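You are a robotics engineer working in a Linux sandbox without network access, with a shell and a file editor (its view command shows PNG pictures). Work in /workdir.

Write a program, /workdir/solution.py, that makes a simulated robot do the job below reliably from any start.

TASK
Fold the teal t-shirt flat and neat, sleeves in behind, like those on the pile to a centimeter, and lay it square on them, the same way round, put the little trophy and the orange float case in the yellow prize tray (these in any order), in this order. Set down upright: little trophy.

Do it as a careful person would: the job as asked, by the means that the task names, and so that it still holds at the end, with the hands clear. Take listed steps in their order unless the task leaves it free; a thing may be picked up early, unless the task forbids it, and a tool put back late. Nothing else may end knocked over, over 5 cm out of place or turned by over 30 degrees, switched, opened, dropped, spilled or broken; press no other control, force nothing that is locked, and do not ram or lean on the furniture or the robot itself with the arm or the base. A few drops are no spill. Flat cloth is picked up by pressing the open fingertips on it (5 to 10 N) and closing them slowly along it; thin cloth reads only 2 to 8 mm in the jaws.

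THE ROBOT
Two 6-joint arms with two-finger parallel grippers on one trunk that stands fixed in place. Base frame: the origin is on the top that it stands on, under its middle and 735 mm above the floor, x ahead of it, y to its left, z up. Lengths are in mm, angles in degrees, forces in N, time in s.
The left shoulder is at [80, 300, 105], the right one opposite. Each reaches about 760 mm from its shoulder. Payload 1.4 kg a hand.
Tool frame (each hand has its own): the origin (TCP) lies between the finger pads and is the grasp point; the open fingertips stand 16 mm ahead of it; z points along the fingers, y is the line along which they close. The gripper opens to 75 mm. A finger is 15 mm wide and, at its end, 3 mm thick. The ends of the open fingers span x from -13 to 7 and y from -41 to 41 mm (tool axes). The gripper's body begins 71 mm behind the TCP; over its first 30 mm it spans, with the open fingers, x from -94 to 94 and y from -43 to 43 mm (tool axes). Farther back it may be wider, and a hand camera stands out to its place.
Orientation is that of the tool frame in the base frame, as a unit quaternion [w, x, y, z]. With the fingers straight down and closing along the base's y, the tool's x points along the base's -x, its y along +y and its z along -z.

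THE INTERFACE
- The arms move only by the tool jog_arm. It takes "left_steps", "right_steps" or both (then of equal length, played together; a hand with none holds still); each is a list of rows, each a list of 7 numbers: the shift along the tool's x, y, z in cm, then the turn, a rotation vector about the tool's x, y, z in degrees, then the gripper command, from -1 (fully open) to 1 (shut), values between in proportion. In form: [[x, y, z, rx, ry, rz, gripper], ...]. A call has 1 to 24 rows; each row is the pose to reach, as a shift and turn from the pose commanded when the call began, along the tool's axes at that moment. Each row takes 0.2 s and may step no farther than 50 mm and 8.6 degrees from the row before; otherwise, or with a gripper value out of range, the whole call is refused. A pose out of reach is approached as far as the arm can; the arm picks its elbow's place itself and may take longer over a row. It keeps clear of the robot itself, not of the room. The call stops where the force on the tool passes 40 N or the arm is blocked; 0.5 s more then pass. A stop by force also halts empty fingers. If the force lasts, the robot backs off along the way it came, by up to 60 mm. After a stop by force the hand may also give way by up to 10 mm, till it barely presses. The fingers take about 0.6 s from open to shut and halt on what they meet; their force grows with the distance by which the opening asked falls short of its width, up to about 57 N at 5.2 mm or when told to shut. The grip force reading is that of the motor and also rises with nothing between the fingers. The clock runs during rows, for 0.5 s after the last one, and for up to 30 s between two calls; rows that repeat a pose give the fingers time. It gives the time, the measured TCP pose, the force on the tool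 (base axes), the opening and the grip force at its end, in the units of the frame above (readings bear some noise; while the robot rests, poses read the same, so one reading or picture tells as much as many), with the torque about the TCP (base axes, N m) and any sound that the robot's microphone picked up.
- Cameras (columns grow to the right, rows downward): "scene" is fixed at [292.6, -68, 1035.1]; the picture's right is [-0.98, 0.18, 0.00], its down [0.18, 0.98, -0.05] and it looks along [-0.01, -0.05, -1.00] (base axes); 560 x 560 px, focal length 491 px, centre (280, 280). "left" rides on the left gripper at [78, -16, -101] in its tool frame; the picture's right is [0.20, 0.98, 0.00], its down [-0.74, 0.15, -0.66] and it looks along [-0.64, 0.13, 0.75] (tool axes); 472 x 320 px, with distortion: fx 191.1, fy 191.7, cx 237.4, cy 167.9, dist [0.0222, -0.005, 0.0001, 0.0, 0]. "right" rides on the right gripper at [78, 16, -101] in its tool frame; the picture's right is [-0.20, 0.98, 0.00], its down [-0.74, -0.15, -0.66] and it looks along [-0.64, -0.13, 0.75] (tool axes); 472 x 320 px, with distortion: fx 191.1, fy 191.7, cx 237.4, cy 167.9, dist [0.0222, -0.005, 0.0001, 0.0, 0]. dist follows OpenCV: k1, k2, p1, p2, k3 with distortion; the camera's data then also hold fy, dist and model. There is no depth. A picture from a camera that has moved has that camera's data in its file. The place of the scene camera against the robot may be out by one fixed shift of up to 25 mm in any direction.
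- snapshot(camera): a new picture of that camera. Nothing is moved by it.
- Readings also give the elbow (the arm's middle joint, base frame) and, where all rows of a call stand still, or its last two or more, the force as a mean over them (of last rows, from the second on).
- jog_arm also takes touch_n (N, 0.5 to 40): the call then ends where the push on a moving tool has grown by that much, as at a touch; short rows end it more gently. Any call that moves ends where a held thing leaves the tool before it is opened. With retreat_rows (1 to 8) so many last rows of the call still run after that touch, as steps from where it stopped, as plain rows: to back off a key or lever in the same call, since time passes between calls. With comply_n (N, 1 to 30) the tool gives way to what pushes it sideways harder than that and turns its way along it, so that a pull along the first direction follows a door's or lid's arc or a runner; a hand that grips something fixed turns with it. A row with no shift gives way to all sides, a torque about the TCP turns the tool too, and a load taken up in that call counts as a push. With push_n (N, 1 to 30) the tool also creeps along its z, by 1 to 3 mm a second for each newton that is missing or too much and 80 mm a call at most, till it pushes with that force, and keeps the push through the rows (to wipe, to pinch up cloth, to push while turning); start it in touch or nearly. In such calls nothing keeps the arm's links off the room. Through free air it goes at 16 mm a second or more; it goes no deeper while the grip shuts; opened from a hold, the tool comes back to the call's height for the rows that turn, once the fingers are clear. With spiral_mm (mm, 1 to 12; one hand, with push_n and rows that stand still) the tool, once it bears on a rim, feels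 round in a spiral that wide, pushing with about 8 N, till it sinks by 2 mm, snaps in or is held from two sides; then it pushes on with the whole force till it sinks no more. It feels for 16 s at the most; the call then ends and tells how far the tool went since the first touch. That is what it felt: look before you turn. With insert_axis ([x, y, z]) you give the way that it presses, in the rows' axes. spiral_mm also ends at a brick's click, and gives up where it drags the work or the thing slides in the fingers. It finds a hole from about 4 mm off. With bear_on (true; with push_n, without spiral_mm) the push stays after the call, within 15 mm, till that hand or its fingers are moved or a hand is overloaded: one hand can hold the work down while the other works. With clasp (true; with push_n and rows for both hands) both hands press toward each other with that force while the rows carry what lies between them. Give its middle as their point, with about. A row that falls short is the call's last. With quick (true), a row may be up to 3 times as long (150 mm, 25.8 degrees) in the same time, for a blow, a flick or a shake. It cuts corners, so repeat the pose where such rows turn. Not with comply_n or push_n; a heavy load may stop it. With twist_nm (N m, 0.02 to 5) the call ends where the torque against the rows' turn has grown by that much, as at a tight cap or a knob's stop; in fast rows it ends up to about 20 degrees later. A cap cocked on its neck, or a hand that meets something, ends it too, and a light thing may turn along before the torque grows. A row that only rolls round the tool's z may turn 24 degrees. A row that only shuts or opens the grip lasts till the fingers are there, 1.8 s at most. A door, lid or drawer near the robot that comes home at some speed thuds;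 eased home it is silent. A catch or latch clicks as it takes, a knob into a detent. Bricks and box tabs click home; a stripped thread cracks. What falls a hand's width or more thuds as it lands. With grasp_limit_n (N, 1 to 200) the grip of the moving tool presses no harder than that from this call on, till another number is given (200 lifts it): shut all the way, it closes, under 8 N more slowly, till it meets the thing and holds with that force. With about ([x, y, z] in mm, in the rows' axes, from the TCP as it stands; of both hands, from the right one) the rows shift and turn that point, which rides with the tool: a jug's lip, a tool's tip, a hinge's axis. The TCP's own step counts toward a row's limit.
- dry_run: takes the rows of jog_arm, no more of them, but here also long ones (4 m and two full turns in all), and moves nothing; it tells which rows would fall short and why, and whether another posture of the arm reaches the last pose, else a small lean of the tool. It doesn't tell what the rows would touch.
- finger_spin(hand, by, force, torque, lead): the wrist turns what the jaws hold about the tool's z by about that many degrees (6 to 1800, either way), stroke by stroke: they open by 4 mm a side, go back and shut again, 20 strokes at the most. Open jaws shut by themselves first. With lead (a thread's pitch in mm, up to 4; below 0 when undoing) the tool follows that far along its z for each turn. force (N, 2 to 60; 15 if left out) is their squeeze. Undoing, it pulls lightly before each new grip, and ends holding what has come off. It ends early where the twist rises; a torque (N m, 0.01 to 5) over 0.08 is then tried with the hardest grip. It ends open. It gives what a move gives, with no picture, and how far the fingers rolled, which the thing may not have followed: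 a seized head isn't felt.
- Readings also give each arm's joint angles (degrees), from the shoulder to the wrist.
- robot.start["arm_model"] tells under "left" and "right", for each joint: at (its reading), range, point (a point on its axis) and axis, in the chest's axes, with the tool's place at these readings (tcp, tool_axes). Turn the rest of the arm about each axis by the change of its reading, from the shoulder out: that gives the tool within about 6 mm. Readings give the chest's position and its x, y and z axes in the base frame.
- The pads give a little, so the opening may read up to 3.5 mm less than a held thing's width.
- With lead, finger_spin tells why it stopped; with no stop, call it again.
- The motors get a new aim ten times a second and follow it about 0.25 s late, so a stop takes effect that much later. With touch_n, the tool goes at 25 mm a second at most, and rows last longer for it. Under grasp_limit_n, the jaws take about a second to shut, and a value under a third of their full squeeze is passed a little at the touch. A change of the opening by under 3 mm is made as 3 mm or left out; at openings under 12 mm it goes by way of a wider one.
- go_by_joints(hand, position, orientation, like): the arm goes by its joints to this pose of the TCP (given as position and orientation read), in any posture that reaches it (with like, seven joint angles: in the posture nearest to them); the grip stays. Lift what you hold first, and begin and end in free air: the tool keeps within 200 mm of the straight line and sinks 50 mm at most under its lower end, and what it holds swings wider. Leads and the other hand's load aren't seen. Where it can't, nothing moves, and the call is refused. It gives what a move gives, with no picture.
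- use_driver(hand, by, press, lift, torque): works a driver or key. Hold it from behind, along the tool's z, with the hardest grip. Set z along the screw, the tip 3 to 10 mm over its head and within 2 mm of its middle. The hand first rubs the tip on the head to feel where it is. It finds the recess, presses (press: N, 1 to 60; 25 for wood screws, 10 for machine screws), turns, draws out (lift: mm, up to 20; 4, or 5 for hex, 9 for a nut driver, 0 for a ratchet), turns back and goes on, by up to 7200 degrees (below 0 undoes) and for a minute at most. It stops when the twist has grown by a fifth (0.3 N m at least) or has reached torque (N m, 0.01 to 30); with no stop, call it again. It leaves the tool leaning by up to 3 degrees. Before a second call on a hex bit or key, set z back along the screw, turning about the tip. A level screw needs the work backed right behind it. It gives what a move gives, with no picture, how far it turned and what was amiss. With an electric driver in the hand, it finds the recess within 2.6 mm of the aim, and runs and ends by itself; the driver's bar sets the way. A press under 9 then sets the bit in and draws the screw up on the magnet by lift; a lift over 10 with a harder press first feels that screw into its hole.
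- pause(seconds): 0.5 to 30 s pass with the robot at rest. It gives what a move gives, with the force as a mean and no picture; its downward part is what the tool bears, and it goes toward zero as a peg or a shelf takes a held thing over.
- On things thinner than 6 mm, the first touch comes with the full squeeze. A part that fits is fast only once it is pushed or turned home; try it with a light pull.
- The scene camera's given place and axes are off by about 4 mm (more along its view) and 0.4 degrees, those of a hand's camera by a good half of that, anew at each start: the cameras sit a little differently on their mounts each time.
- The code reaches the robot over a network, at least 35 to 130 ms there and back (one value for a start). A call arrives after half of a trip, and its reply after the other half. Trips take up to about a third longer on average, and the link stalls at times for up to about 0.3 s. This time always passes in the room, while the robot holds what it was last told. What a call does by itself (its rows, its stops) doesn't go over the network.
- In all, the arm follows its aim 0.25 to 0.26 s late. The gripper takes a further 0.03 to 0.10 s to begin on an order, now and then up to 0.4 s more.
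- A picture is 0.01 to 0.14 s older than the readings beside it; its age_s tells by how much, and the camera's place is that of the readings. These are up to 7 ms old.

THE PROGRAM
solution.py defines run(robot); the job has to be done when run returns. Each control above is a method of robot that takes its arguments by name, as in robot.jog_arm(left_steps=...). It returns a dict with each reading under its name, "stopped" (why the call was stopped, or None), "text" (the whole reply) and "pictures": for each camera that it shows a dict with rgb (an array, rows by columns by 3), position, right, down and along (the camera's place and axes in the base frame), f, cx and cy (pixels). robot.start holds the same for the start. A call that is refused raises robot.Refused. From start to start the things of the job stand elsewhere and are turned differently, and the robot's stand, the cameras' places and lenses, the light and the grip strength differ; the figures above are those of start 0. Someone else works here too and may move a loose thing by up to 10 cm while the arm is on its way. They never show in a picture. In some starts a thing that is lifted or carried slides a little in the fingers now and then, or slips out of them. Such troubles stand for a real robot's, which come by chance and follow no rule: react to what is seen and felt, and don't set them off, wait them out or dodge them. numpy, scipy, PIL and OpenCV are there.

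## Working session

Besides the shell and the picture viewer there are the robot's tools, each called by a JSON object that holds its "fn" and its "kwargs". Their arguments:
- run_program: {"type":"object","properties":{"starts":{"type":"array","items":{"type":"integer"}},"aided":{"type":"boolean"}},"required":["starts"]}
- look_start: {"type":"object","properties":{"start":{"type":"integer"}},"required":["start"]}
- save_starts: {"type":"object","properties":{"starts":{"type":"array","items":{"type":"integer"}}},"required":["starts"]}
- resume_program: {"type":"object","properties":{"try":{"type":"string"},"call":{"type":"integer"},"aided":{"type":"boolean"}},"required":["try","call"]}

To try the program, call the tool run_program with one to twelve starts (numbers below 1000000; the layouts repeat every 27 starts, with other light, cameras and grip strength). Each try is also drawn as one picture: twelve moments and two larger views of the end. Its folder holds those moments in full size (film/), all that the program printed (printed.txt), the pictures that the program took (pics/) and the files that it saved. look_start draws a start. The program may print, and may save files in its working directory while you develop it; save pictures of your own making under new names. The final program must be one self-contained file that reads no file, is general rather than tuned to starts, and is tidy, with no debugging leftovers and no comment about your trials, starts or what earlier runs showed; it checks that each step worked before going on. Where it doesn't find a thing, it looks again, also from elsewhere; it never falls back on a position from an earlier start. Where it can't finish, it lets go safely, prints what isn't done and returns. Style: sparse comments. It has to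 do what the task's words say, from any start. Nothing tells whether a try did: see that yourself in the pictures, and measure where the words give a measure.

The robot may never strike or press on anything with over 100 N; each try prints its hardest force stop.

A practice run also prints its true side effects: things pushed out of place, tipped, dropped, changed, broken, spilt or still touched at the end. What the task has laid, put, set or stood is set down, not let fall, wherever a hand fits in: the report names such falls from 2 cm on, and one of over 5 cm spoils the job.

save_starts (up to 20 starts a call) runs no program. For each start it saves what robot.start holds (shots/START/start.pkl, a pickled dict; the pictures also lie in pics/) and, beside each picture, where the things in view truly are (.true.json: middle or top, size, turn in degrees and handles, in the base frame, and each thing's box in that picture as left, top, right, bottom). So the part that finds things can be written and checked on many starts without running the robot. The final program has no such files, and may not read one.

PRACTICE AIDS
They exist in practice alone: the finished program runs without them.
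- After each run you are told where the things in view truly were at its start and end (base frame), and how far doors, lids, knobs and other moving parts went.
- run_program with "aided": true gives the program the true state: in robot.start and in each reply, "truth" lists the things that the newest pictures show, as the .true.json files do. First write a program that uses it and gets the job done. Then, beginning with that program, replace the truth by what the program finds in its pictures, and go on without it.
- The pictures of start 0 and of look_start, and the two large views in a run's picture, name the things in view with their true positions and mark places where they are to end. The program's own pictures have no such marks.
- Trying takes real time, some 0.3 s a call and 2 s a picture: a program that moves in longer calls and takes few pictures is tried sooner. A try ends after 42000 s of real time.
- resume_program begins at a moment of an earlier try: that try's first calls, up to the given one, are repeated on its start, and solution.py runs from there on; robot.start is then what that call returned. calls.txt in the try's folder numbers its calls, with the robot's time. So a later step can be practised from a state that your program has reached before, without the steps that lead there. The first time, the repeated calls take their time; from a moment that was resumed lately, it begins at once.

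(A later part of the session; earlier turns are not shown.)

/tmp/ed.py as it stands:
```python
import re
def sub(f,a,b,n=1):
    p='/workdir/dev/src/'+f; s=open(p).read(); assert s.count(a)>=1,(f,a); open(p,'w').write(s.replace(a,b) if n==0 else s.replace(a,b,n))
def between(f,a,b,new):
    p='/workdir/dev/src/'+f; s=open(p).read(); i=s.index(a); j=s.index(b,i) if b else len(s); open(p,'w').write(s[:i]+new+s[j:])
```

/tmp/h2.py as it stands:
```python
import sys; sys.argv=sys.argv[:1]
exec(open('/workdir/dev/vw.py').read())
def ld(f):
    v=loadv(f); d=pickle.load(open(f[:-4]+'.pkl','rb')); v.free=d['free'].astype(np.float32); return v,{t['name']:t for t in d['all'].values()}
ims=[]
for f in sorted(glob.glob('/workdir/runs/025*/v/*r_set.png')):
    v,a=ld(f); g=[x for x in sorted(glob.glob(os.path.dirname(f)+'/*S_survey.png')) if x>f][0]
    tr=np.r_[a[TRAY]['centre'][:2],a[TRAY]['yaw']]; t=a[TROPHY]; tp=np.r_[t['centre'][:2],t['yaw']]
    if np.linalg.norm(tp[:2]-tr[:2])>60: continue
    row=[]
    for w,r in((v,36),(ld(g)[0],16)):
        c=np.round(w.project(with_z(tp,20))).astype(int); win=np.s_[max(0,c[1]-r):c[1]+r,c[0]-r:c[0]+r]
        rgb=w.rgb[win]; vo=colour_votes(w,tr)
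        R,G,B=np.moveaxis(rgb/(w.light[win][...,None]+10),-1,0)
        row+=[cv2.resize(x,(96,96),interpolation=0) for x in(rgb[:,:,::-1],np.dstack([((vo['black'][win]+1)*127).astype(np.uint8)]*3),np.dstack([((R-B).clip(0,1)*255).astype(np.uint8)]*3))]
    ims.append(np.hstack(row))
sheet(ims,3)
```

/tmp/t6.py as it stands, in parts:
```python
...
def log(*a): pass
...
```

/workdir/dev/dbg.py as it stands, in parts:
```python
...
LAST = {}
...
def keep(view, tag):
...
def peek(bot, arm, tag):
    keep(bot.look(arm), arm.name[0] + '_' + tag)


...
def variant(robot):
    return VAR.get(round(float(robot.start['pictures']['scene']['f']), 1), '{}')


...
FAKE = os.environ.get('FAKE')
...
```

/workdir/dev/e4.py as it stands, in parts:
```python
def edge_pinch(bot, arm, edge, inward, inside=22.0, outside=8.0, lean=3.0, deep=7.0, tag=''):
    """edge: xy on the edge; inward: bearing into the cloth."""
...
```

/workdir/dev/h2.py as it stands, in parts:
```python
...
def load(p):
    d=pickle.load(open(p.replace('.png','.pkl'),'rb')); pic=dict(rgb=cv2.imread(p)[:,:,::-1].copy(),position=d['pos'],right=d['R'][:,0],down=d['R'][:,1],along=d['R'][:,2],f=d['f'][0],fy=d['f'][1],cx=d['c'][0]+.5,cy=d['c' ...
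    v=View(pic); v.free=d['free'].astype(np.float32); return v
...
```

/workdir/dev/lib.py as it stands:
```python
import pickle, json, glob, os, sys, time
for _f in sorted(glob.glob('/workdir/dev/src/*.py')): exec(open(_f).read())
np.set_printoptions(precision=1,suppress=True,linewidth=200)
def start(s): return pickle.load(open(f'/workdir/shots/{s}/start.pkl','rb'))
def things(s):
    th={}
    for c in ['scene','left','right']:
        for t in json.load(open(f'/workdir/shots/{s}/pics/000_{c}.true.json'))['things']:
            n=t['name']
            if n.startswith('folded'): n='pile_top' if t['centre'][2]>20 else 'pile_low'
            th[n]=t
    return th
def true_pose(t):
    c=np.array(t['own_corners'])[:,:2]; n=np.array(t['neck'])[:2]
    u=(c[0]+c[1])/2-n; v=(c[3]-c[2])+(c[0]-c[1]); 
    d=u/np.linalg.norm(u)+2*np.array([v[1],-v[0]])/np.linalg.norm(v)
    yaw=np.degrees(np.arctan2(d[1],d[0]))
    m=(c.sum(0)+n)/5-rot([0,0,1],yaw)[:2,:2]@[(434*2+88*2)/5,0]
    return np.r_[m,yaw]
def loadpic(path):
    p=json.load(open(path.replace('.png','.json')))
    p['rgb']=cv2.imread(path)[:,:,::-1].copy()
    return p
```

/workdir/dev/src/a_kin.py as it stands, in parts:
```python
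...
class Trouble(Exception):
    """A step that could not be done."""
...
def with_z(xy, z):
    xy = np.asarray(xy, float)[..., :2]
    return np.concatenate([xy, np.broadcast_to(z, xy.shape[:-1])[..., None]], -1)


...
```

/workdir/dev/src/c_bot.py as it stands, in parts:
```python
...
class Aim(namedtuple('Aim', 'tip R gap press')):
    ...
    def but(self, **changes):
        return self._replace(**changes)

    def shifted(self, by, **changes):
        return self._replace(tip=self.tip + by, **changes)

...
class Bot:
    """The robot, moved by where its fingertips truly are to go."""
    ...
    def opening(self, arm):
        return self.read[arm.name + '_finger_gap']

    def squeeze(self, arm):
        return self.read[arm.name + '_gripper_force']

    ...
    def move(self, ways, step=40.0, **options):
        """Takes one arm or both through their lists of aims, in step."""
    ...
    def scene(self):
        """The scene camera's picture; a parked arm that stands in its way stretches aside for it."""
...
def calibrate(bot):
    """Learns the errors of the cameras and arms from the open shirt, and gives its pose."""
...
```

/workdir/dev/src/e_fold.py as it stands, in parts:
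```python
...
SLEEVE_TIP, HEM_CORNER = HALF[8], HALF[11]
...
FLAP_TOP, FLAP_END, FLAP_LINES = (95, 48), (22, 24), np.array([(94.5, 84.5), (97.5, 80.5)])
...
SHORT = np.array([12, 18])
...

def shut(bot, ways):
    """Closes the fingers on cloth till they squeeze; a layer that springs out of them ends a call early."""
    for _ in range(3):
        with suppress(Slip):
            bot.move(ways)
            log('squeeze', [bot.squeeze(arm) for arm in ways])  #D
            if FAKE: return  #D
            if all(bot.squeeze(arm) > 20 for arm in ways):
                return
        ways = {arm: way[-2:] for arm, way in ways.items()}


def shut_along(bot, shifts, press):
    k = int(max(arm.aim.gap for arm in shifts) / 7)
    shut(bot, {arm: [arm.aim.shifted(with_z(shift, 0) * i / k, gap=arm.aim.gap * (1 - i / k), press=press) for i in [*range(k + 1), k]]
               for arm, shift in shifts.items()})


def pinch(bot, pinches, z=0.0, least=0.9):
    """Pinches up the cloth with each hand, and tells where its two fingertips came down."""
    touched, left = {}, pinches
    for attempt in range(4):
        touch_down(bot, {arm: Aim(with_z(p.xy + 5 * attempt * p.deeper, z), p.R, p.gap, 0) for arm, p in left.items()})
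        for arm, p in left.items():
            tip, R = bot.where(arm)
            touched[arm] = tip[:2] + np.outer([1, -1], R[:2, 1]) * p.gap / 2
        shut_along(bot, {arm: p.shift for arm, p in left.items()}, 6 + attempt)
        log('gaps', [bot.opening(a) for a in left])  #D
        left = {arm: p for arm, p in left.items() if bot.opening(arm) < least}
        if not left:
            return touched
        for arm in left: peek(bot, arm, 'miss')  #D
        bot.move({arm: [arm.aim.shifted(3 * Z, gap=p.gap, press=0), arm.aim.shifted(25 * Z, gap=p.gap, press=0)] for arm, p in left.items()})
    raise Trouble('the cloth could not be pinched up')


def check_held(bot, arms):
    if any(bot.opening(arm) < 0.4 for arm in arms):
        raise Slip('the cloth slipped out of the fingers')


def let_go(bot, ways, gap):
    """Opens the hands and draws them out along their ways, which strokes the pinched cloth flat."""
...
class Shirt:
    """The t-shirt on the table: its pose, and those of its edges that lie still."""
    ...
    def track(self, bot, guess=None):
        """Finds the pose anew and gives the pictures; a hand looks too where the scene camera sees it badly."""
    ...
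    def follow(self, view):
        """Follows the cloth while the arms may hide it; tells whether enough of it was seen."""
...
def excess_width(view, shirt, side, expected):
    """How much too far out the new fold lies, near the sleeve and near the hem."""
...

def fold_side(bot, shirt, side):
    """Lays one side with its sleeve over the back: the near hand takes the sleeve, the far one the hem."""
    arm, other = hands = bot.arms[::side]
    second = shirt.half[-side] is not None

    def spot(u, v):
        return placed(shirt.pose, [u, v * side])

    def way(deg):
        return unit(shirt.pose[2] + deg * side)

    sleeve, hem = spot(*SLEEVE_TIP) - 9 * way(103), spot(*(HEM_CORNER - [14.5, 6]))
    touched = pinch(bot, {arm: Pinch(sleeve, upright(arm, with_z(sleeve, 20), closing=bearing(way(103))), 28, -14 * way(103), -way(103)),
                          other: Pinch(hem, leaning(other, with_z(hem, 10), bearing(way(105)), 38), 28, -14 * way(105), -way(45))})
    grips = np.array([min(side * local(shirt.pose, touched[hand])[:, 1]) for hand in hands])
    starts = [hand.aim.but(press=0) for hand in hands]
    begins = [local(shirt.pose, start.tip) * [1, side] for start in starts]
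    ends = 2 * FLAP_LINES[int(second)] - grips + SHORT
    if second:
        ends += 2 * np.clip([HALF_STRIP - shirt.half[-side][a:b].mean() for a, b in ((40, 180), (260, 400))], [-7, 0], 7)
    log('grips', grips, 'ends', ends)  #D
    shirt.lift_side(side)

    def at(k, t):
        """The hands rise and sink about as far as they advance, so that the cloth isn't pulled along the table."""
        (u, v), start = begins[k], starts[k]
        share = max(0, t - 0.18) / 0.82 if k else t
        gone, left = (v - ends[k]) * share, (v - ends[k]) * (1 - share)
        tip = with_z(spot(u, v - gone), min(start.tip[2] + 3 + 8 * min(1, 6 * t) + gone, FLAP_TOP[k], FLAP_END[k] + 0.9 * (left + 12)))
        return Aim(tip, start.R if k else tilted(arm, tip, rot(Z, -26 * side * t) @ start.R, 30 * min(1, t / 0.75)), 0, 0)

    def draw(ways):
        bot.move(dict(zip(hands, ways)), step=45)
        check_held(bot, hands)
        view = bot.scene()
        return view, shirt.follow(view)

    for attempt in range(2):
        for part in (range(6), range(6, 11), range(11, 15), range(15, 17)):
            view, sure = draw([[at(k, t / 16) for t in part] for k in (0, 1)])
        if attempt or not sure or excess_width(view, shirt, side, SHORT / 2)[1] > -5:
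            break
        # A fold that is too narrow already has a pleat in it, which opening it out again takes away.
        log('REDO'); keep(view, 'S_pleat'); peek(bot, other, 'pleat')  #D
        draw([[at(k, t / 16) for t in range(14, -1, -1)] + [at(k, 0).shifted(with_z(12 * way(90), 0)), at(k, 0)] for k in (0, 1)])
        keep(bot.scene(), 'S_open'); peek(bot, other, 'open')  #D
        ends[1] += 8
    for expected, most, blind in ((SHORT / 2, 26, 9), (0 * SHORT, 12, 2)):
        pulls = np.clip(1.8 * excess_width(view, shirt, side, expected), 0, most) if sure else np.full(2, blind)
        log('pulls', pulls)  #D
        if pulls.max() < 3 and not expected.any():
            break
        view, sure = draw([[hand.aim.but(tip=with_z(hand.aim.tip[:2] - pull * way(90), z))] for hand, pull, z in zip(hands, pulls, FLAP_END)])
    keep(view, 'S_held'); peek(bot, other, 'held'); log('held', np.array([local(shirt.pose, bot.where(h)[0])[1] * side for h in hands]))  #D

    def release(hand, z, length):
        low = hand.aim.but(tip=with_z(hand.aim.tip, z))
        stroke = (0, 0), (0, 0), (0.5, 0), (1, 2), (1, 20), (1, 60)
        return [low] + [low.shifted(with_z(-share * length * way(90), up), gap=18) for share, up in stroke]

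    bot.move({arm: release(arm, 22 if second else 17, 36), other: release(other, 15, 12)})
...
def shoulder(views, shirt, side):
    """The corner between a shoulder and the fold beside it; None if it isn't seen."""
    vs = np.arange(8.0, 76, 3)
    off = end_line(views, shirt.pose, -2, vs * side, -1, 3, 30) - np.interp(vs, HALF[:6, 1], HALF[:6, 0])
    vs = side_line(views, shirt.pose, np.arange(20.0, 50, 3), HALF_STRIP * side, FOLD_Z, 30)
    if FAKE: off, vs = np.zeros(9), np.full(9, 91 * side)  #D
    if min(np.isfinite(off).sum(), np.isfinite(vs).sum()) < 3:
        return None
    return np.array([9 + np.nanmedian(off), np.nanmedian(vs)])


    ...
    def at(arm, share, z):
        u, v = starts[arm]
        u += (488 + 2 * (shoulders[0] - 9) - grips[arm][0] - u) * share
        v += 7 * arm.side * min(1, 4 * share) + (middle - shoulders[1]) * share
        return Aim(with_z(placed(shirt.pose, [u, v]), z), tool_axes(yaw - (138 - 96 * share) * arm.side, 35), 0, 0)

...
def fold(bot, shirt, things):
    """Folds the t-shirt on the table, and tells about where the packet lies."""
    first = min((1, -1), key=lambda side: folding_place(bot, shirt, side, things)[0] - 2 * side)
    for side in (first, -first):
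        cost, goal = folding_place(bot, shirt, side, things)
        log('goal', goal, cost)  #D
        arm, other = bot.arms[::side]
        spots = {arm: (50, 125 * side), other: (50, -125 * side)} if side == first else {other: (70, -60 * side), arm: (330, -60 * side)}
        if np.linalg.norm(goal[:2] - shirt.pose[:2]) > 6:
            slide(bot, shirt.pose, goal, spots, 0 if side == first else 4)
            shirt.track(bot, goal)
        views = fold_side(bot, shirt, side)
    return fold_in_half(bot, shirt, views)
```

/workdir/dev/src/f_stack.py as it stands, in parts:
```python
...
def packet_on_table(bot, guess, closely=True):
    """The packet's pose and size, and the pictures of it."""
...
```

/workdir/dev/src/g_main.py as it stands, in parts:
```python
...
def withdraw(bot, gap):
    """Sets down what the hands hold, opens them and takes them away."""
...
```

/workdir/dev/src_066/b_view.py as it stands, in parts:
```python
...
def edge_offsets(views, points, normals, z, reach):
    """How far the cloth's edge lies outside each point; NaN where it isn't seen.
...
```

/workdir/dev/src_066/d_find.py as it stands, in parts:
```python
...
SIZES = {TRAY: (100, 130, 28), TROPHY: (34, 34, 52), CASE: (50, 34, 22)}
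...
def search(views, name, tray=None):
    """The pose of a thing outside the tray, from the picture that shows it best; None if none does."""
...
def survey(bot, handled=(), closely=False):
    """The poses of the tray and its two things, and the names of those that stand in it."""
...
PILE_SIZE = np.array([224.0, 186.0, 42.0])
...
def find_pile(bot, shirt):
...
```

View /workdir/runs/067_start1006/film.png

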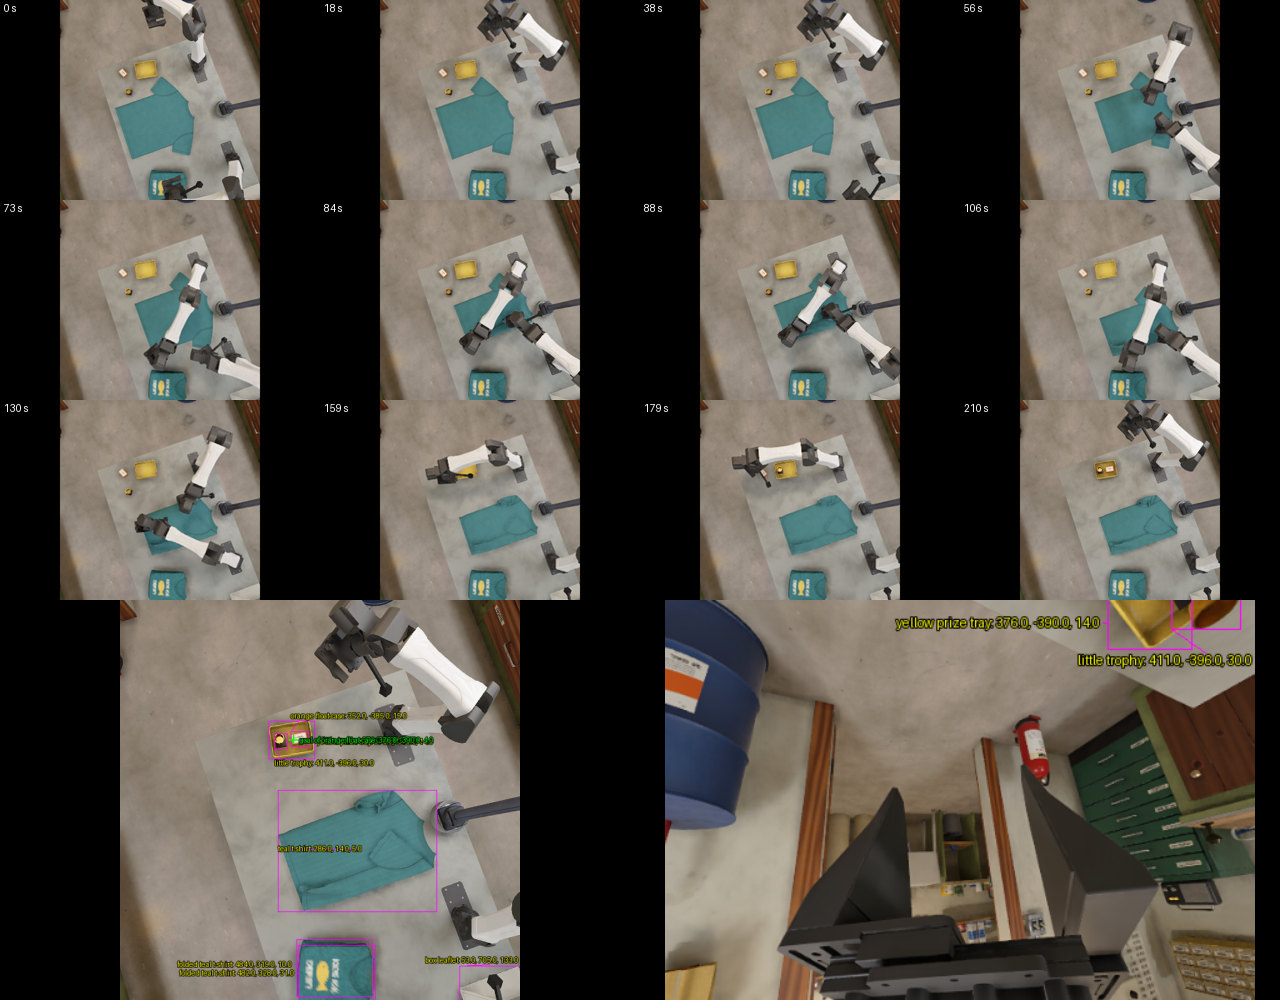

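```bash
cd /workdir; cat > /tmp/gf2.py <<'E'
import glob,re,numpy as np
for f in sorted(glob.glob('runs/0[56]*_start*/log.txt')):
    L=open(f).read().split('\n')
    for i,l in enumerate(L):
        if ' gaps [' in l:
            n=l.count(',')+1
            for k in range(n):
                a=L[i-n+k]; b=L[i-2*n+k]
                try:
                    gap=float(re.search(r'gap=([-\d.]+)',a)[1]); gf=float(re.search(r'gf=([-\d.]+)',a)[1])
                except Exception: continue
                if gf<20:
                    nx=[x for x in L[i+1:i+16] if ' t=' in x and x.split()[2]==a.split()[2]][:3]
                    print(f[5:18],a.split()[2],re.search(r'aim=\[(.*?)\]',a)[1],'d',re.search(r' d=\[(.*?)\]',a)[1],'|',gap,gf,'->',[(re.search(r'gap=([-\d.]+)',x)[1],re.search(r'gf=([-\d.]+)',x)[1]) for x in nx])
E
python3 /tmp/gf2.py | cut -c1-170; python3 - <<'E'
import glob
for d in sorted(glob.glob('/workdir/runs/067_start*')):
    L=[l.split() for l in open(d+'/calls.txt') if l[0].isdigit()]
    t=[float(l[1]) for l in L]; s=''
    for i in range(1,len(L)):
        if 60<t[i]<175: s+= {'jog_arm':f'{t[i]-t[i-1]:.1f} ','go_by_joints':'G ','snapshot':'s '}.get(L[i][3],'? ')
    if d.endswith(('1000','1003','1006','1010')): print(d[-4:],s)
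E
```

```text
051_start1/lo l 129.6 100.7   0.8 d -2.4  1.  -0.7 | 3.6 5.8 -> [('2.1', '54.1'), ('2.1', '53.5'), ('22.1', '0.2')]
051_start13/l r 134.1 -30.    7.3 d -4.6 -4.2 -0.1 | 4.3 7.2 -> [('2.5', '58.2'), ('2.5', '57.9'), ('21.4', '0.0')]
051_start23/l r  182.2 -185.2   -0.5 d -3.  -5.6 -0.6 | 2.5 9.7 -> [('2.5', '9.5'), ('2.4', '9.5'), ('2.4', '9.4')]
051_start4/lo l  495.8 -108.6    4.4 d  1.7 -7.4 -1.8 | 0.0 13.5 -> [('28.0', '0.0'), ('28.0', '0.1'), ('28.0', '0.1')]
051_start4/lo l 136.   42.    6.4 d -4.6  4.4 -0.1 | 4.8 6.0 -> [('2.4', '56.8'), ('2.2', '57.2'), ('22.3', '0.0')]
051_start8/lo r 500.6  90.7   2.3 d  0.9  6.7 -0.2 | 2.2 13.9 -> [('2.2', '13.6'), ('2.2', '13.3'), ('2.2', '13.2')]
052_start16/l r 132.4 -27.1   8.4 d -5.2 -2.8  0.1 | 4.8 9.3 -> [('4.1', '5.7'), ('3.7', '6.2'), ('21.8', '0.1')]
052_start20/l r 503.4  92.9   1.3 d -0.3  8.5 -0.9 | 3.6 6.9 -> [('3.6', '6.5'), ('3.6', '6.9'), ('3.6', '7.4')]
052_start24/l l 505.4 -92.1   7.2 d -0.6 -9.5 -1.6 | 3.2 7.2 -> [('3.2', '6.8'), ('3.2', '7.2'), ('3.2', '7.5')]
052_start24/l r 120.1 -28.8   5.6 d -4.3 -4.3 -0.7 | 4.2 12.3 -> [('4.2', '11.8'), ('4.2', '11.0'), ('22.1', '0.1')]
054_start28/l r 134.7 -23.4   6.8 d -4.2 -5.6 -0.  | 4.7 6.1 -> [('2.8', '54.5'), ('2.8', '54.0'), ('21.7', '0.0')]
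054_start29/l r 495.1  98.5   2.8 d -0.7  9.6 -2.1 | 2.6 7.3 -> [('2.6', '6.1'), ('2.6', '5.8'), ('2.6', '6.1')]
054_start29/l r 113.4 -18.6   7.5 d -5.5 -4.5 -0.3 | 4.5 8.7 -> [('2.6', '56.8'), ('2.6', '57.2'), ('21.8', '0.0')]
054_start30/l r 504.5  83.5   5.3 d  0.8  7.2 -1.2 | 0.0 14.4 -> [('28.0', '0.0'), ('28.0', '0.0'), ('28.0', '0.1')]
054_start35/l r 498.2  94.4   4.7 d  0.5  9.5 -1.3 | 4.1 5.9 -> [('3.7', '6.0'), ('3.7', '5.6'), ('3.7', '5.4')]
054_start40/l r 123.9 -16.4   7.  d -2.9 -2.6  0.  | 4.0 6.1 -> [('2.8', '58.2'), ('2.8', '58.0'), ('21.8', '0.1')]
055_start58/l r  118.3 -104.7    9.4 d -5.  -2.3  0.2 | 5.0 7.2 -> [('3.0', '57.4'), ('3.0', '57.0'), ('22.0', '0.1')]
055_start80/l l 117.7  13.8   8.5 d -2.6  4.   0.2 | 3.6 19.5 -> [('3.4', '18.5'), ('3.4', '18.5'), ('22.4', '0.1')]
063_start253/ l 117.3 106.4   5.8 d -3.8  1.8 -0.7 | 3.6 7.8 -> [('3.4', '6.6'), ('3.4', '6.8'), ('22.4', '0.0')]
063_start267/ l  503.  -101.     3.9 d  1.3 -8.7 -0.7 | 0.0 19.6 -> [('28.1', '0.1'), ('28.1', '0.0'), ('28.1', '0.1')]
063_start267/ r 135.6 -38.9   7.7 d -4.2 -4.6 -0.8 | 3.5 14.3 -> [('3.2', '12.9'), ('3.2', '13.1'), ('22.3', '0.1')]
063_start637/ l 505.6 -95.2   5.6 d  2.5 -8.2 -0.8 | 3.6 11.2 -> [('3.4', '11.2'), ('3.4', '11.4'), ('3.4', '11.4')]
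065_start200/ l 121.2 105.1   6.5 d -5.4  2.7 -0.3 | 3.8 9.4 -> [('3.8', '9.2'), ('3.8', '8.8'), ('21.8', '0.2')]
065_start253/ l 120.2 102.    5.7 d -4.2  1.5  0.  | 3.6 7.6 -> [('3.4', '6.4'), ('3.4', '6.7'), ('22.4', '0.0')]
065_start637/ l 503.2 -97.6   5.9 d  1.7 -8.4 -1.1 | 3.8 10.1 -> [('3.8', '9.7'), ('3.8', '9.0'), ('3.8', '9.4')]
065_start637/ l 121.6  97.2   3.5 d -2.7  0.4  0.1 | 3.6 17.9 -> [('3.1', '16.8'), ('3.1', '17.4'), ('22.3', '0.1')]
066_start637/ l 504.5 -91.2   6.  d  1.6 -9.7 -0.4 | 1.7 1.9 -> [('0.0', '43.0')]
066_start672/ l 122.4 105.9   7.1 d -3.  -0.6 -0.  | 4.2 8.5 -> [('4.0', '6.6'), ('4.0', '6.2'), ('22.0', '0.2')]
1000 1.2 G G s G G 1.4 0.8 1.0 1.9 1.9 s 1.8 s 1.7 s 1.1 s 1.0 s 1.0 s 2.4 s G G s G G 1.3 0.8 1.0 2.3 1.3 G G s G G 0.8 0.8 1.2 1.9 1.9 s 1.8 s 1.6 s 1.1 s 1.0 s 2.4 s G G s G G 1.3 0.8 1.4 2.2 1.0 1.0 4.0 1.3 2.1 s s G G G 1.0 1.5 2.9 1.4 G s G 1.0 1.4 3.4 3.2 
1003 G s G G 0.8 0.8 1.1 1.8 1.9 s 1.9 s 1.6 s 1.1 s 0.9 s 0.9 s 2.5 s G G s G G 0.8 0.8 1.0 2.1 1.2 G G s G G 1.3 0.9 1.0 1.9 1.9 s 1.9 s 1.6 s 1.1 s 4.7 s 2.0 s 1.7 s 1.6 s 1.1 s 0.9 s 0.9 s 2.3 s G G s G G 1.3 0.8 1.0 2.1 4.2 1.2 1.9 s s G G G 1.0 1.5 2.9 1.5 G s G 1.0 1.4 
1006 G s G G 0.8 0.9 1.2 1.9 1.5 0.8 0.8 1.0 1.8 1.0 1.0 2.1 s 1.8 s 1.6 s 1.2 s 0.9 s 0.9 s 2.5 s G G s G G 1.3 0.8 1.0 2.1 1.2 G G s G G 1.3 0.9 1.0 1.8 1.1 0.9 2.4 0.8 0.8 0.8 0.8 1.0 0.8 0.8 0.8 0.7 0.8 0.9 0.8 0.9 0.7 1.7 G 1.6 G s G 1.6 s 1.0 0.8 s 0.9 1.0 0.8 3.7 1.6 1.4 ? 1.4 s 1.3 s s 1.1 1.0 0.8 0.8 1.0 1.4 1.8 G s G 2.0 s 
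1010 G G 1.3 0.8 0.8 1.0 1.9 1.8 s 1.8 s 1.7 s 1.1 s 1.1 s 2.4 s G G s G G 1.2 0.8 1.0 2.1 1.2 G G s G G 1.3 0.7 1.0 1.9 1.8 s 1.7 s 1.5 s 1.1 s 0.8 s 0.9 s 2.3 s G G s G G 0.8 0.7 1.2 2.1 4.0 1.2 2.0 s s G G G 1.0 1.5 2.2 1.4 G s G s G s G s G G 0.9 1.4 3.4 2.9 1.4 G s G s G s 
```

```bash
cd /workdir; ls runs/067_start1000/pics | tail -32 | grep png | tr '\n' ' '; echo; cat dev/fin.sh; cat dev/mont.py; cat dev/h2.py
```

```text
238_scene.png 247_scene.png 250_right.png 254_right.png 257_right.png 266_right.png 268_right.png 278_scene.png 281_right.png 285_right.png 288_right.png 298_right.png 300_right.png 301_scene.png 310_scene.png 313_right.png 
# fin.sh RUN k starts : k-th last l_packet picture in the pile's frame
r=$1; k=$2; shift; shift; fs=""
for s in "$@"; do fs="$fs $(ls runs/${r}_start$s/v/*l_packet.png | sort -V | tail -$k | head -1)"; done; echo $fs
import cv2,sys,numpy as np
cols=int(sys.argv[1]); fs=sys.argv[2:]
ims=[]
for f in fs:
    im=cv2.imread(f)
    if im.shape[0]!=320: im=cv2.copyMakeBorder(cv2.resize(im,(320,320)),0,0,0,152,0)
    cv2.putText(im,f.split('/')[-3][-11:]+' '+f.split('/')[-1][:-4],(5,312),0,0.5,(0,255,255),1); ims.append(im)
while len(ims)%cols: ims.append(ims[0]*0)
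cv2.imwrite('/workdir/dev/o.png',np.vstack([np.hstack(ims[i:i+cols]) for i in range(0,len(ims),cols)]))
exec(open('/workdir/dev/lib.py').read())
import re
def load(p):
    d=pickle.load(open(p.replace('.png','.pkl'),'rb')); pic=dict(rgb=cv2.imread(p)[:,:,::-1].copy(),position=d['pos'],right=d['R'][:,0],down=d['R'][:,1],along=d['R'][:,2],f=d['f'][0],fy=d['f'][1],cx=d['c'][0]+.5,cy=d['c'][1]+.5,dist=list(d['k']))
    v=View(pic); v.free=d['free'].astype(np.float32); return v
num=lambda s:np.array([float(x) for x in re.findall(r'-?\d+\.?\d*',s)])
```

```bash
cd /workdir; cat > dev/endv.py <<'E'
"""endv.py RUN: the program's last left-hand picture over the pile and the scene picture after it, for each start."""
import sys,glob,json,cv2,numpy as np
ims=[]
for d in sorted(glob.glob(f'/workdir/runs/{sys.argv[1]}_start*')):
    ls=sorted(glob.glob(d+'/pics/*_left.png')); 
    if len(ls)<3: continue
    a=cv2.imread(ls[-3])[:250,86:386]
    n=int(ls[-1].split('/')[-1][:3]); j=json.load(open(ls[-3][:-4]+'.json'))
    cv2.putText(a,d.split('start')[-1],(4,16),0,0.55,(0,255,255),2); ims.append(a)
while len(ims)%4: ims.append(ims[0]*0)
cv2.imwrite('/workdir/dev/o.png',np.vstack([np.hstack(ims[i:i+4]) for i in range(0,len(ims),4)]))
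E
python3 dev/endv.py 067
```

```text
(no output)
```

View /workdir/dev/o.png

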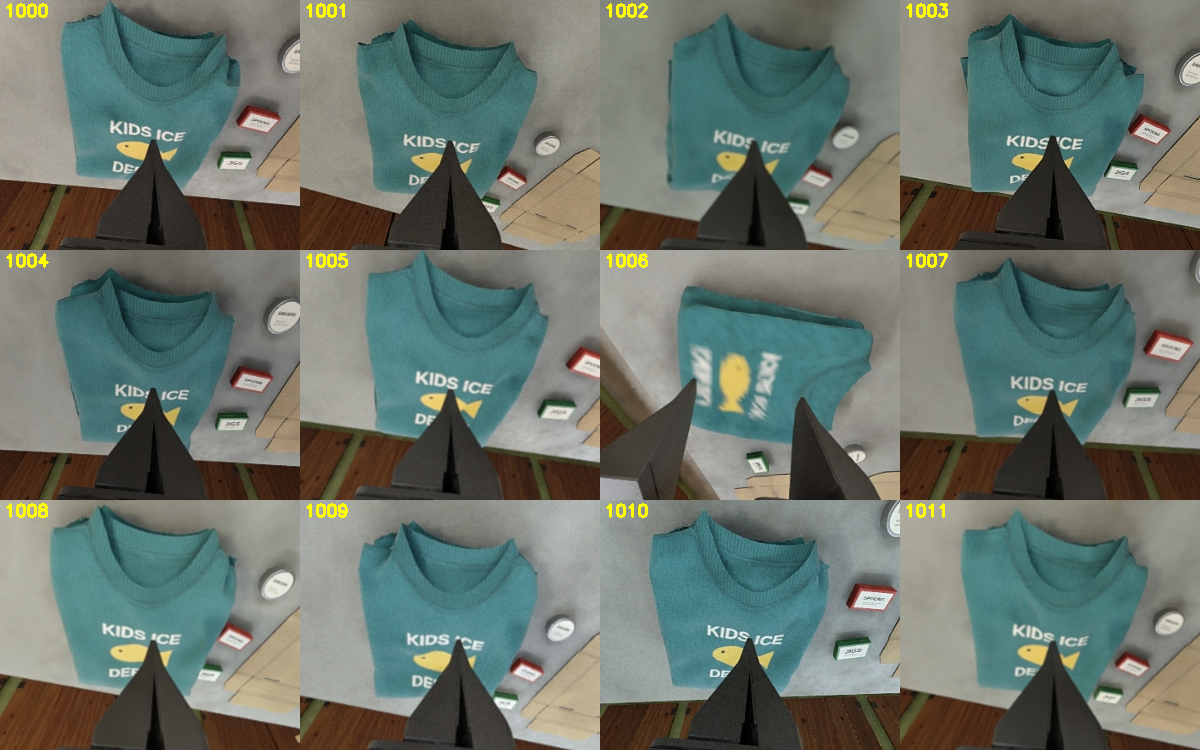

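```bash
cd /workdir; cat dev/build.py; cat dev/e31.py | head -40; cat dev/fake.py | head -50
```

```text
import os, sys, pickle, glob, re
# build.py final | build.py [experiment.py] start:variant ...
src=''.join(open(f).read() for f in sorted(glob.glob('/workdir/dev/src/*.py')))
args=sys.argv[1:]
if args==['final']:
    src=''.join(l for l in src.splitlines(True) if not l.rstrip().endswith('#D'))
    src=re.sub(r'\n{4,}','\n\n\n',src)
else:
    exp=open(args.pop(0)).read() if args and args[0].endswith('.py') else ''
    table={}
    for a in args:
        s,v=a.split(':',1)
        st=pickle.load(open(f'/workdir/shots/{s}/start.pkl','rb'))
        k=round(float(st['pictures']['scene']['f']),1); assert k not in table
        table[k]=v
    src+=open('/workdir/dev/dbg.py').read()+f'\nVAR={table}\nBUILT={max(int(d[:3]) for d in os.listdir("/workdir/runs"))}\n'+exp
compile(src,'solution.py','exec')
open('/workdir/solution.py','w').write(src)


def run(robot):
    bot = Bot(robot)
    bot.park(*bot.arms)
    keep(bot.scene(), 'S_scene')
    arm = bot.right
    for x, y, z, tilt in ((260, -370, 190, 0), (380, -340, 170, 0), (330, -200, 170, 0), (300, -470, 170, 0), (440, -250, 130, 0), (440, -430, 130, 0),
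                          (200, -450, 190, 0), (250, -250, 190, 0)):
        tip = np.array([x, y, z], float)
        bot.travel(arm, tip, tool_axes(bearing(tip[:2] - arm.base), tilt))
        keep(bot.look(arm), 'r_out')
    bot.park(arm)
# runs solution.py against a kinematic stand-in (pictures are rendered teal outlines) to catch plain bugs
import sys,os; exec(open('/workdir/dev/lib.py').read())
os.environ['FAKE']='1'
_t=open('/workdir/dev/t8.py').read(); exec(_t[_t.index('def segs'):_t.index("if __name__")])
class Refused(Exception): pass
class Fake:
    Refused=Refused
    def __init__(s,n):
        s.start=start(n); s.th=things(n); s.pose=true_pose(s.th['teal t-shirt']); s.r=dict(s.start); s.arm={h:Arm(s.start,h) for h in('left','right')}
        s.cmd={h:(np.array(s.r[h+'_position']),from_quat(s.r[h+'_orientation'])) for h in s.arm}; s.c0=dict(s.cmd); s.r['stopped']=None; s.r['text']=''; s.calls=0
    def set(s,h,p,R,g=None):
        s.cmd[h]=(p,R); p=p.copy(); p[2]=max(p[2],-R[2,2]*16)
        q,ok=s.arm[h].inverse(p,R,np.array(s.r[h+'_joint angles'])[Arm.JOINTS])
        if not ok: q,ok=s.arm[h].inverse(p,R)
        if not ok: print('FAKE: unreachable',h,p)
        a=np.zeros(7); a[Arm.JOINTS]=q; s.r=dict(s.r); s.r.update({h+'_position':p.tolist(),h+'_orientation':to_quat(R),h+'_joint angles':a.tolist()})
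        if g is not None: s.r[h+'_finger_gap']=max(3.5,37.5*(1-g))
    def go_by_joints(s,hand,position,orientation,like=None):
        s.calls+=1; s.r['t']+=1.2; s.set(hand,np.array(position),from_quat(orientation)); return s.r
    def jog_arm(s,**kw):
        s.calls+=1
        for h in s.arm:
            rows=kw.get(h+'_steps')
            if not rows: continue
            assert 1<=len(rows)<=24; p0,R0=s.cmd[h]; pp,Rp=p0,R0; k=3 if kw.get('quick') else 1
            for r in rows:
                p,R=p0+R0@np.array(r[:3])*10,R0@turn(np.array(r[3:6]))
                if np.linalg.norm(p-pp)>50*k or np.linalg.norm(turn_vector(R@Rp.T))>8.6*k: raise Refused(f'step {np.linalg.norm(p-pp)} {np.linalg.norm(turn_vector(R@Rp.T))}')
                pp,Rp=p,R; s.set(h,p,R,r[6])
            s.r['t']+=.2*len(rows)+.5
        s.clash(); return s.r
    def clash(s):
        q={h:np.array(s.r[h+'_joint angles'])[Arm.JOINTS] for h in s.arm}
        n=near(s.arm['left'],q['left'],s.arm['right'],q['right'],1)[0]
        if n[0]<112: print('FAKE near',s.calls,n,np.round(s.cmd['left'][0]),np.round(s.cmd['right'][0]))
    def dry_run(s,**kw): return dict(text='every row is in reach')
    def pause(s,seconds): return s.r
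    def snapshot(s,camera):
        pic=dict(s.start['pictures'][camera])
        if camera!='scene':
            p0,R0=s.c0[camera]; p,R=np.array(s.r[camera+'_position']),from_quat(s.r[camera+'_orientation']); Q=R@R0.T
            pic['position']=p+Q@(np.array(pic['position'])-p0)
            for k in('right','down','along'): pic[k]=Q@np.array(pic[k])
            v=View(pic); h,w=v.light.shape; uv=np.stack(np.meshgrid(np.arange(w),np.arange(h)),-1)
            g=local(s.pose,v.ground(uv,2)).astype(np.float32)
            m=np.full((1200,1200,3),150,np.uint8); cv2.fillPoly(m,[np.round((OUTLINE+600)*16).astype(np.int32)],(50,130,135),cv2.LINE_AA,4)
            pic['rgb']=cv2.remap(m,g[...,0]+600,g[...,1]+600,cv2.INTER_LINEAR,borderMode=cv2.BORDER_REPLICATE)
        return dict(pictures={camera:pic},truth=list(s.th.values()))
if __name__=='__main__':
    for n in sys.argv[1:]:
```

```bash
cd /workdir; cp -r dev/src dev/src_067; cat > /tmp/e3.py <<'E'
import sys; sys.path.insert(0,'/tmp')
from ed import *
between('e_fold.py','def shut(bot, ways):','def shut_along','''def shut(bot, ways):
    """Closes the fingers on cloth; a layer that springs out of them ends the call early, and the rest follows."""
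    try:
        bot.move(ways)
    except Slip:
        bot.move({arm: way[-2:] for arm, way in ways.items()})


''')
sub('e_fold.py', '''        left = {arm: p for arm, p in left.items() if bot.opening(arm) < least}
''', '''        if FAKE: bot.read.update({arm.name + '_gripper_force': 50 for arm in left})  #D
        # Fingers that stall on the table look as if they held cloth, but they hardly squeeze.
        left = {arm: p for arm, p in left.items() if bot.opening(arm) < least or bot.squeeze(arm) < 4}
''')
sub('e_fold.py', '''def check_held(bot, arms):
    if any(bot.opening(arm) < 0.4 for arm in arms):
''', '''def holding(bot, arms):
    return all(bot.opening(arm) > 0.4 for arm in arms)


def check_held(bot, arms):
    if not holding(bot, arms):
''')
sub('e_fold.py', '''def fold_side(bot, shirt, side):
    """Lays one side with its sleeve over the back: the near hand takes the sleeve, the far one the hem."""
''', '''def edge_pinch(views, at, out):
    """A place for pinching the cloth's edge, moved inward where the pictures show that the edge lies farther in."""
    points = at - 40 * out + np.outer(np.arange(-8, 9, 4), [-out[1], out[0]])
    offsets = edge_offsets(views, points, np.tile(out, (len(points), 1)), (3, 6), 70)
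    log('edge_pinch', offsets - 47)  #D
    return at + out * min(0, np.nanmedian(np.r_[offsets - 47, 0]))


def fold_side(bot, shirt, side, dropped=()):
    """Lays one side with its sleeve over the back: the near hand takes the sleeve, the far one the hem.

    Where the cloth slips early, the side is laid back and False is given; `dropped` are the pictures of it then."""
''')
sub('e_fold.py', '''    sleeve, hem = spot(*SLEEVE_TIP) - 9 * way(103), spot(*(HEM_CORNER - [14.5, 6]))
''', '''    sleeve = edge_pinch(dropped, spot(*SLEEVE_TIP) - 9 * way(103), way(103))
    hem = edge_pinch(dropped, spot(*(HEM_CORNER - [14.5, 6])), way(105))
''')
sub('e_fold.py', '''    ends = 2 * FLAP_LINES[int(second)] - grips + SHORT
''', '''    lines = FLAP_LINES[int(second)]
    tops, ends = np.minimum(FLAP_TOP, 0.8 * (grips - lines)), 2 * lines - grips + SHORT
''')
sub('e_fold.py', 'gone, FLAP_TOP[k], FLAP_END[k]', 'gone, tops[k], FLAP_END[k]')
between('e_fold.py', '    def draw(ways):', '        ends[1] += 8', '''    def draw(ways):
        with suppress(Slip):
            bot.move(dict(zip(hands, ways)), step=45)
        view = bot.scene()
        return view, shirt.follow(view)

    def open_out(last):
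        draw([[at(k, t / 16) for t in range(last, -1, -1)] + [at(k, 0).shifted(with_z(12 * way(90), 0)), at(k, 0)] for k in (0, 1)])

    for attempt in range(2):
        for part in (range(6), range(6, 11), range(11, 15), range(15, 17)):
            if drop(bot, hands, at, part, second, dropped or attempt): view, sure = draw([[at(k, part[-1] / 16)] for k in (0, 1)])  #D
            else:  #D
             view, sure = draw([[at(k, t / 16) for t in part] for k in (0, 1)])  #D
            if False:  #D
             pass  #D
            view, sure = draw([[at(k, t / 16) for t in part] for k in (0, 1)])  #F
            if part[0] < 11 and not holding(bot, hands):
                log('LOST', part); keep(view, 'S_lost')  #D
                open_out(part[2])
                let_go(bot, dict.fromkeys(hands, 15 * way(90)), 28)
                return False
        if attempt or not sure or not holding(bot, hands) or excess_width(view, shirt, side, SHORT / 2)[1] > -5:
            break
        # A fold that is too narrow already has a pleat in it, which opening it out again takes away.
        log('REDO'); keep(view, 'S_pleat'); peek(bot, other, 'pleat')  #D
        open_out(14)
        keep(bot.scene(), 'S_open'); peek(bot, other, 'open')  #D
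''')
sub('e_fold.py', '''            if drop(bot, hands, at, part, second, dropped or attempt): view, sure = draw([[at(k, part[-1] / 16)] for k in (0, 1)])  #D
            else:  #D
             view, sure = draw([[at(k, t / 16) for t in part] for k in (0, 1)])  #D
            if False:  #D
             pass  #D
            view, sure = draw([[at(k, t / 16) for t in part] for k in (0, 1)])  #F
''', '''            part = drop(bot, hands, at, part, second, dropped or attempt)  #D
            view, sure = draw([[at(k, t / 16) for t in part] for k in (0, 1)])
            part = LAST.pop('part', part)  #D
''')
sub('e_fold.py', '''        views = fold_side(bot, shirt, side)
''', '''        views = fold_side(bot, shirt, side) or fold_side(bot, shirt, side, shirt.track(bot))
        if not views:
            raise Trouble('the cloth keeps slipping out of the fingers')
''')
sub('e_fold.py', '''    sleeve = edge_pinch(''', '''    if dropped: keep(dropped[0], 'S_dropped')  #D
    sleeve = edge_pinch(''')
E
python3 /tmp/e3.py; cat >> dev/dbg.py <<'E'


def drop(bot, hands, at, part, second, again):
    """Practice: one hand opens in the air at a given moment, as (second, hand, t)."""
    v = eval(variant(bot.robot)).get('drop')
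    if again or not v or v[0] != second or v[2] not in part:
        return part
    ts = [t for t in part if t <= v[2]]
    bot.move({h: [at(k, t / 16) for t in ts] + [at(k, v[2] / 16).but(gap=22 * (k == v[1]))] * 3 + [at(k, v[2] / 16).shifted(10 * Z * (k == v[1]), gap=22 * (k == v[1]))] for k, h in enumerate(hands)}, step=45)
    bot.move({hands[v[1]]: [hands[v[1]].aim.shifted(8 * Z, gap=0)] * 3})
    log('DROPPED', v, [bot.opening(h) for h in hands])
    if FAKE: bot.opening = lambda arm, n=[0], o=bot.opening: (n.append(1), 0 if len(n) < 3 else o(arm))[1]
    LAST['part'] = part
    return [t for t in part if t >= v[2]]
E
sed -n '/^def edge_pinch/,/^def shoulder/p' dev/src/e_fold.py | grep -v '#D'; ls shots | tr '\n' ' ' | cut -c1-400
```

```text
def edge_pinch(views, at, out):
    """A place for pinching the cloth's edge, moved inward where the pictures show that the edge lies farther in."""
    points = at - 40 * out + np.outer(np.arange(-8, 9, 4), [-out[1], out[0]])
    offsets = edge_offsets(views, points, np.tile(out, (len(points), 1)), (3, 6), 70)
    return at + out * min(0, np.nanmedian(np.r_[offsets - 47, 0]))


def fold_side(bot, shirt, side, dropped=()):
    """Lays one side with its sleeve over the back: the near hand takes the sleeve, the far one the hem.

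    Where the cloth slips early, the side is laid back and False is given; `dropped` are the pictures of it then."""
    arm, other = hands = bot.arms[::side]
    second = shirt.half[-side] is not None

    def spot(u, v):
        return placed(shirt.pose, [u, v * side])

    def way(deg):
        return unit(shirt.pose[2] + deg * side)

    sleeve = edge_pinch(dropped, spot(*SLEEVE_TIP) - 9 * way(103), way(103))
    hem = edge_pinch(dropped, spot(*(HEM_CORNER - [14.5, 6])), way(105))
    touched = pinch(bot, {arm: Pinch(sleeve, upright(arm, with_z(sleeve, 20), closing=bearing(way(103))), 28, -14 * way(103), -way(103)),
                          other: Pinch(hem, leaning(other, with_z(hem, 10), bearing(way(105)), 38), 28, -14 * way(105), -way(45))})
    grips = np.array([min(side * local(shirt.pose, touched[hand])[:, 1]) for hand in hands])
    starts = [hand.aim.but(press=0) for hand in hands]
    begins = [local(shirt.pose, start.tip) * [1, side] for start in starts]
    lines = FLAP_LINES[int(second)]
    tops, ends = np.minimum(FLAP_TOP, 0.8 * (grips - lines)), 2 * lines - grips + SHORT
    if second:
        ends += 2 * np.clip([HALF_STRIP - shirt.half[-side][a:b].mean() for a, b in ((40, 180), (260, 400))], [-7, 0], 7)
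    shirt.lift_side(side)

    def at(k, t):
        """The hands rise and sink about as far as they advance, so that the cloth isn't pulled along the table."""
        (u, v), start = begins[k], starts[k]
        share = max(0, t - 0.18) / 0.82 if k else t
        gone, left = (v - ends[k]) * share, (v - ends[k]) * (1 - share)
        tip = with_z(spot(u, v - gone), min(start.tip[2] + 3 + 8 * min(1, 6 * t) + gone, tops[k], FLAP_END[k] + 0.9 * (left + 12)))
        return Aim(tip, start.R if k else tilted(arm, tip, rot(Z, -26 * side * t) @ start.R, 30 * min(1, t / 0.75)), 0, 0)

    def draw(ways):
        with suppress(Slip):
            bot.move(dict(zip(hands, ways)), step=45)
        view = bot.scene()
        return view, shirt.follow(view)

    def open_out(last):
        draw([[at(k, t / 16) for t in range(last, -1, -1)] + [at(k, 0).shifted(with_z(12 * way(90), 0)), at(k, 0)] for k in (0, 1)])

    for attempt in range(2):
        for part in (range(6), range(6, 11), range(11, 15), range(15, 17)):
            view, sure = draw([[at(k, t / 16) for t in part] for k in (0, 1)])
            if part[0] < 11 and not holding(bot, hands):
                open_out(part[2])
                let_go(bot, dict.fromkeys(hands, 15 * way(90)), 28)
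                return False
        if attempt or not sure or not holding(bot, hands) or excess_width(view, shirt, side, SHORT / 2)[1] > -5:
            break
        # A fold that is too narrow already has a pleat in it, which opening it out again takes away.
        open_out(14)
        ends[1] += 8
    for expected, most, blind in ((SHORT / 2, 26, 9), (0 * SHORT, 12, 2)):
        pulls = np.clip(1.8 * excess_width(view, shirt, side, expected), 0, most) if sure else np.full(2, blind)
        if pulls.max() < 3 and not expected.any():
            break
        view, sure = draw([[hand.aim.but(tip=with_z(hand.aim.tip[:2] - pull * way(90), z))] for hand, pull, z in zip(hands, pulls, FLAP_END)])

    def release(hand, z, length):
        low = hand.aim.but(tip=with_z(hand.aim.tip, z))
        stroke = (0, 0), (0, 0), (0.5, 0), (1, 2), (1, 20), (1, 60)
        return [low] + [low.shifted(with_z(-share * length * way(90), up), gap=18) for share, up in stroke]

    bot.move({arm: release(arm, 22 if second else 17, 36), other: release(other, 15, 12)})
    close = bot.look(other)
    bot.park(*hands)
    views = shirt.track(bot)
    shirt.add_fold(views + [close], side)
    return views


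def shoulder(views, shirt, side):
0 1 10 11 12 124 13 133 14 15 151 16 17 178 18 19 2 20 200 201 202 203 204 205 206 207 208 209 21 210 211 212 213 214 215 216 217 218 219 22 220 221 222 223 224 225 226 227 228 229 23 230 231 232 233 234 235 236 237 238 239 24 240 241 242 243 244 245 246 247 248 249 25 250 251 252 253 254 255 256 257 258 259 26 260 261 262 263 264 265 266 267 268 269 27 270 271 272 273 274 275 276 277 278 279 28 2
```

```bash
cd /workdir; cat > /tmp/e4.py <<'E'
import sys; sys.path.insert(0,'/tmp')
from ed import *
sub('e_fold.py','def edge_pinch(views, at, out):','def edge_pinch(views, at, out, most):')
sub('e_fold.py','at + out * min(0, np.nanmedian(np.r_[offsets - 47, 0]))','at + out * np.clip(np.nanmedian(np.r_[offsets - 47, 0]), -most, 0)')
sub('e_fold.py','- 9 * way(103), way(103))','- 9 * way(103), way(103), 95)')
sub('e_fold.py','[14.5, 6])), way(105))','[14.5, 6])), way(105), 30)')
sub('e_fold.py','np.minimum(FLAP_TOP, 0.8 * (grips - lines))','np.clip(0.8 * (grips - lines), 25, FLAP_TOP)')
sub('e_fold.py','Where the cloth slips early, the side is laid back and False is given; `dropped` are the pictures of it then.','If the cloth slips early, it is laid back and None is given; a second go gets the pictures of it as `dropped`.')
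sub('e_fold.py','                return False\n        if attempt','                return None\n        if attempt')
E
python3 /tmp/e4.py; cat > dev/e32.py <<'E'


def run(robot):
    bot = Bot(robot)
    try:
        pose = calibrate(bot)
        pile = find_pile(bot, pose)
        pole = [(np.array([0, 0, deg]), (92, 38, 999)) for deg in range(0, 180, 45)]
        things = [(at, SIZES[name]) for name, at in survey(bot)[0].items()] + pole + [(pile, PILE_SIZE + [6, 16, 0])]
        pose = fold(bot, Shirt(pose), things)
        print('size', packet_on_table(bot, pose)[1])
    except Trouble as trouble:
        log('FAILED', __import__('traceback').format_exc())
        print(trouble)
        withdraw(bot, 30)
E
python3 dev/build.py dev/e32.py "200:{'drop':(0,1,1)}" "201:{'drop':(1,1,1)}" "202:{'drop':(0,0,1)}" "203:{'drop':(1,0,4)}" "204:{'drop':(0,0,4)}" "206:{'drop':(0,1,7)}" "207:{'drop':(1,0,8)}" "208:{'drop':(0,0,12)}" "209:{'drop':(1,1,12)}" "210:{'drop':(1,1,5)}" && tail -8 dev/fake.py && timeout 560 python3 dev/fake.py 200 207 208 2>&1 | grep -v "FAKE near" | tail; find /workdir /tmp -maxdepth 2 -name log.txt -newer dev/e32.py | head -3
```

```text
            m=np.full((1200,1200,3),150,np.uint8); cv2.fillPoly(m,[np.round((OUTLINE+600)*16).astype(np.int32)],(50,130,135),cv2.LINE_AA,4)
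            pic['rgb']=cv2.remap(m,g[...,0]+600,g[...,1]+600,cv2.INTER_LINEAR,borderMode=cv2.BORDER_REPLICATE)
        return dict(pictures={camera:pic},truth=list(s.th.values()))
if __name__=='__main__':
    for n in sys.argv[1:]:
        os.makedirs('/tmp/fake',exist_ok=True); os.chdir('/tmp/fake'); os.system('rm -rf log.txt v')
        g={}; exec(open('/workdir/solution.py').read(),g); f=Fake(int(n)); g['run'](f)
        print(n,'calls',f.calls,'t',round(f.r['t'])); os.system("grep -v ' t=\\|pic \\|centre' log.txt | cut -c1-150")
[19] track [ 78.1 -29.3  -9.1] 0.05
[19] fold 1 [92. 92. 92. 92. 92. 92. 92. 92. 92. 92. 92. 92.]
[19] gaps [3.5, 3.5]
[19] corners [ 9. 91.] [  9. -91.] grips [28.4 74.9] [ 28.  -73.5] middle 0.0
size [224 186]
200 calls 109 t 176
size [224 186]
207 calls 104 t 170
size [224 186]
208 calls 109 t 178
/tmp/fake/log.txtfind: ‘/tmp/bash_tool_238d011d-5f8c-46d3-a6fa-8cadaee3fa16’: Permission denied
```

```bash
cd /workdir; timeout 500 python3 dev/fake.py 200 2>&1 | grep -E "DROP|LOST|edge_pinch|calls|FAILED|Error|grips"; tail -3 solution.py >/dev/null; grep -n "^VAR" solution.py | cut -c1-200
```

```text
[12] edge_pinch [nan nan nan nan nan]
[12] edge_pinch [nan nan nan nan nan]
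[12] grips [239.4 141.8] ends [-38.4  45.2]
[12] DROPPED (0, 1, 1) [3.5, 3.5]
[17] edge_pinch [nan nan nan nan nan]
[17] edge_pinch [nan nan nan nan nan]
[17] grips [239.5 141.9] ends [-44.5  37.1]
[20] corners [ 9. 91.] [  9. -91.] grips [28.1 73.4] [ 28.4 -74.9] middle 0.0
200 calls 109 t 176
1896:VAR={591.7: "{'drop':(0,1,1)}", 452.8: "{'drop':(1,1,1)}", 461.3: "{'drop':(0,0,1)}", 554.5: "{'drop':(1,0,4)}", 493.9: "{'drop':(0,0,4)}", 627.0: "{'drop':(0,1,7)}", 461.7: "{'drop':(1,0,8)}", 5
```

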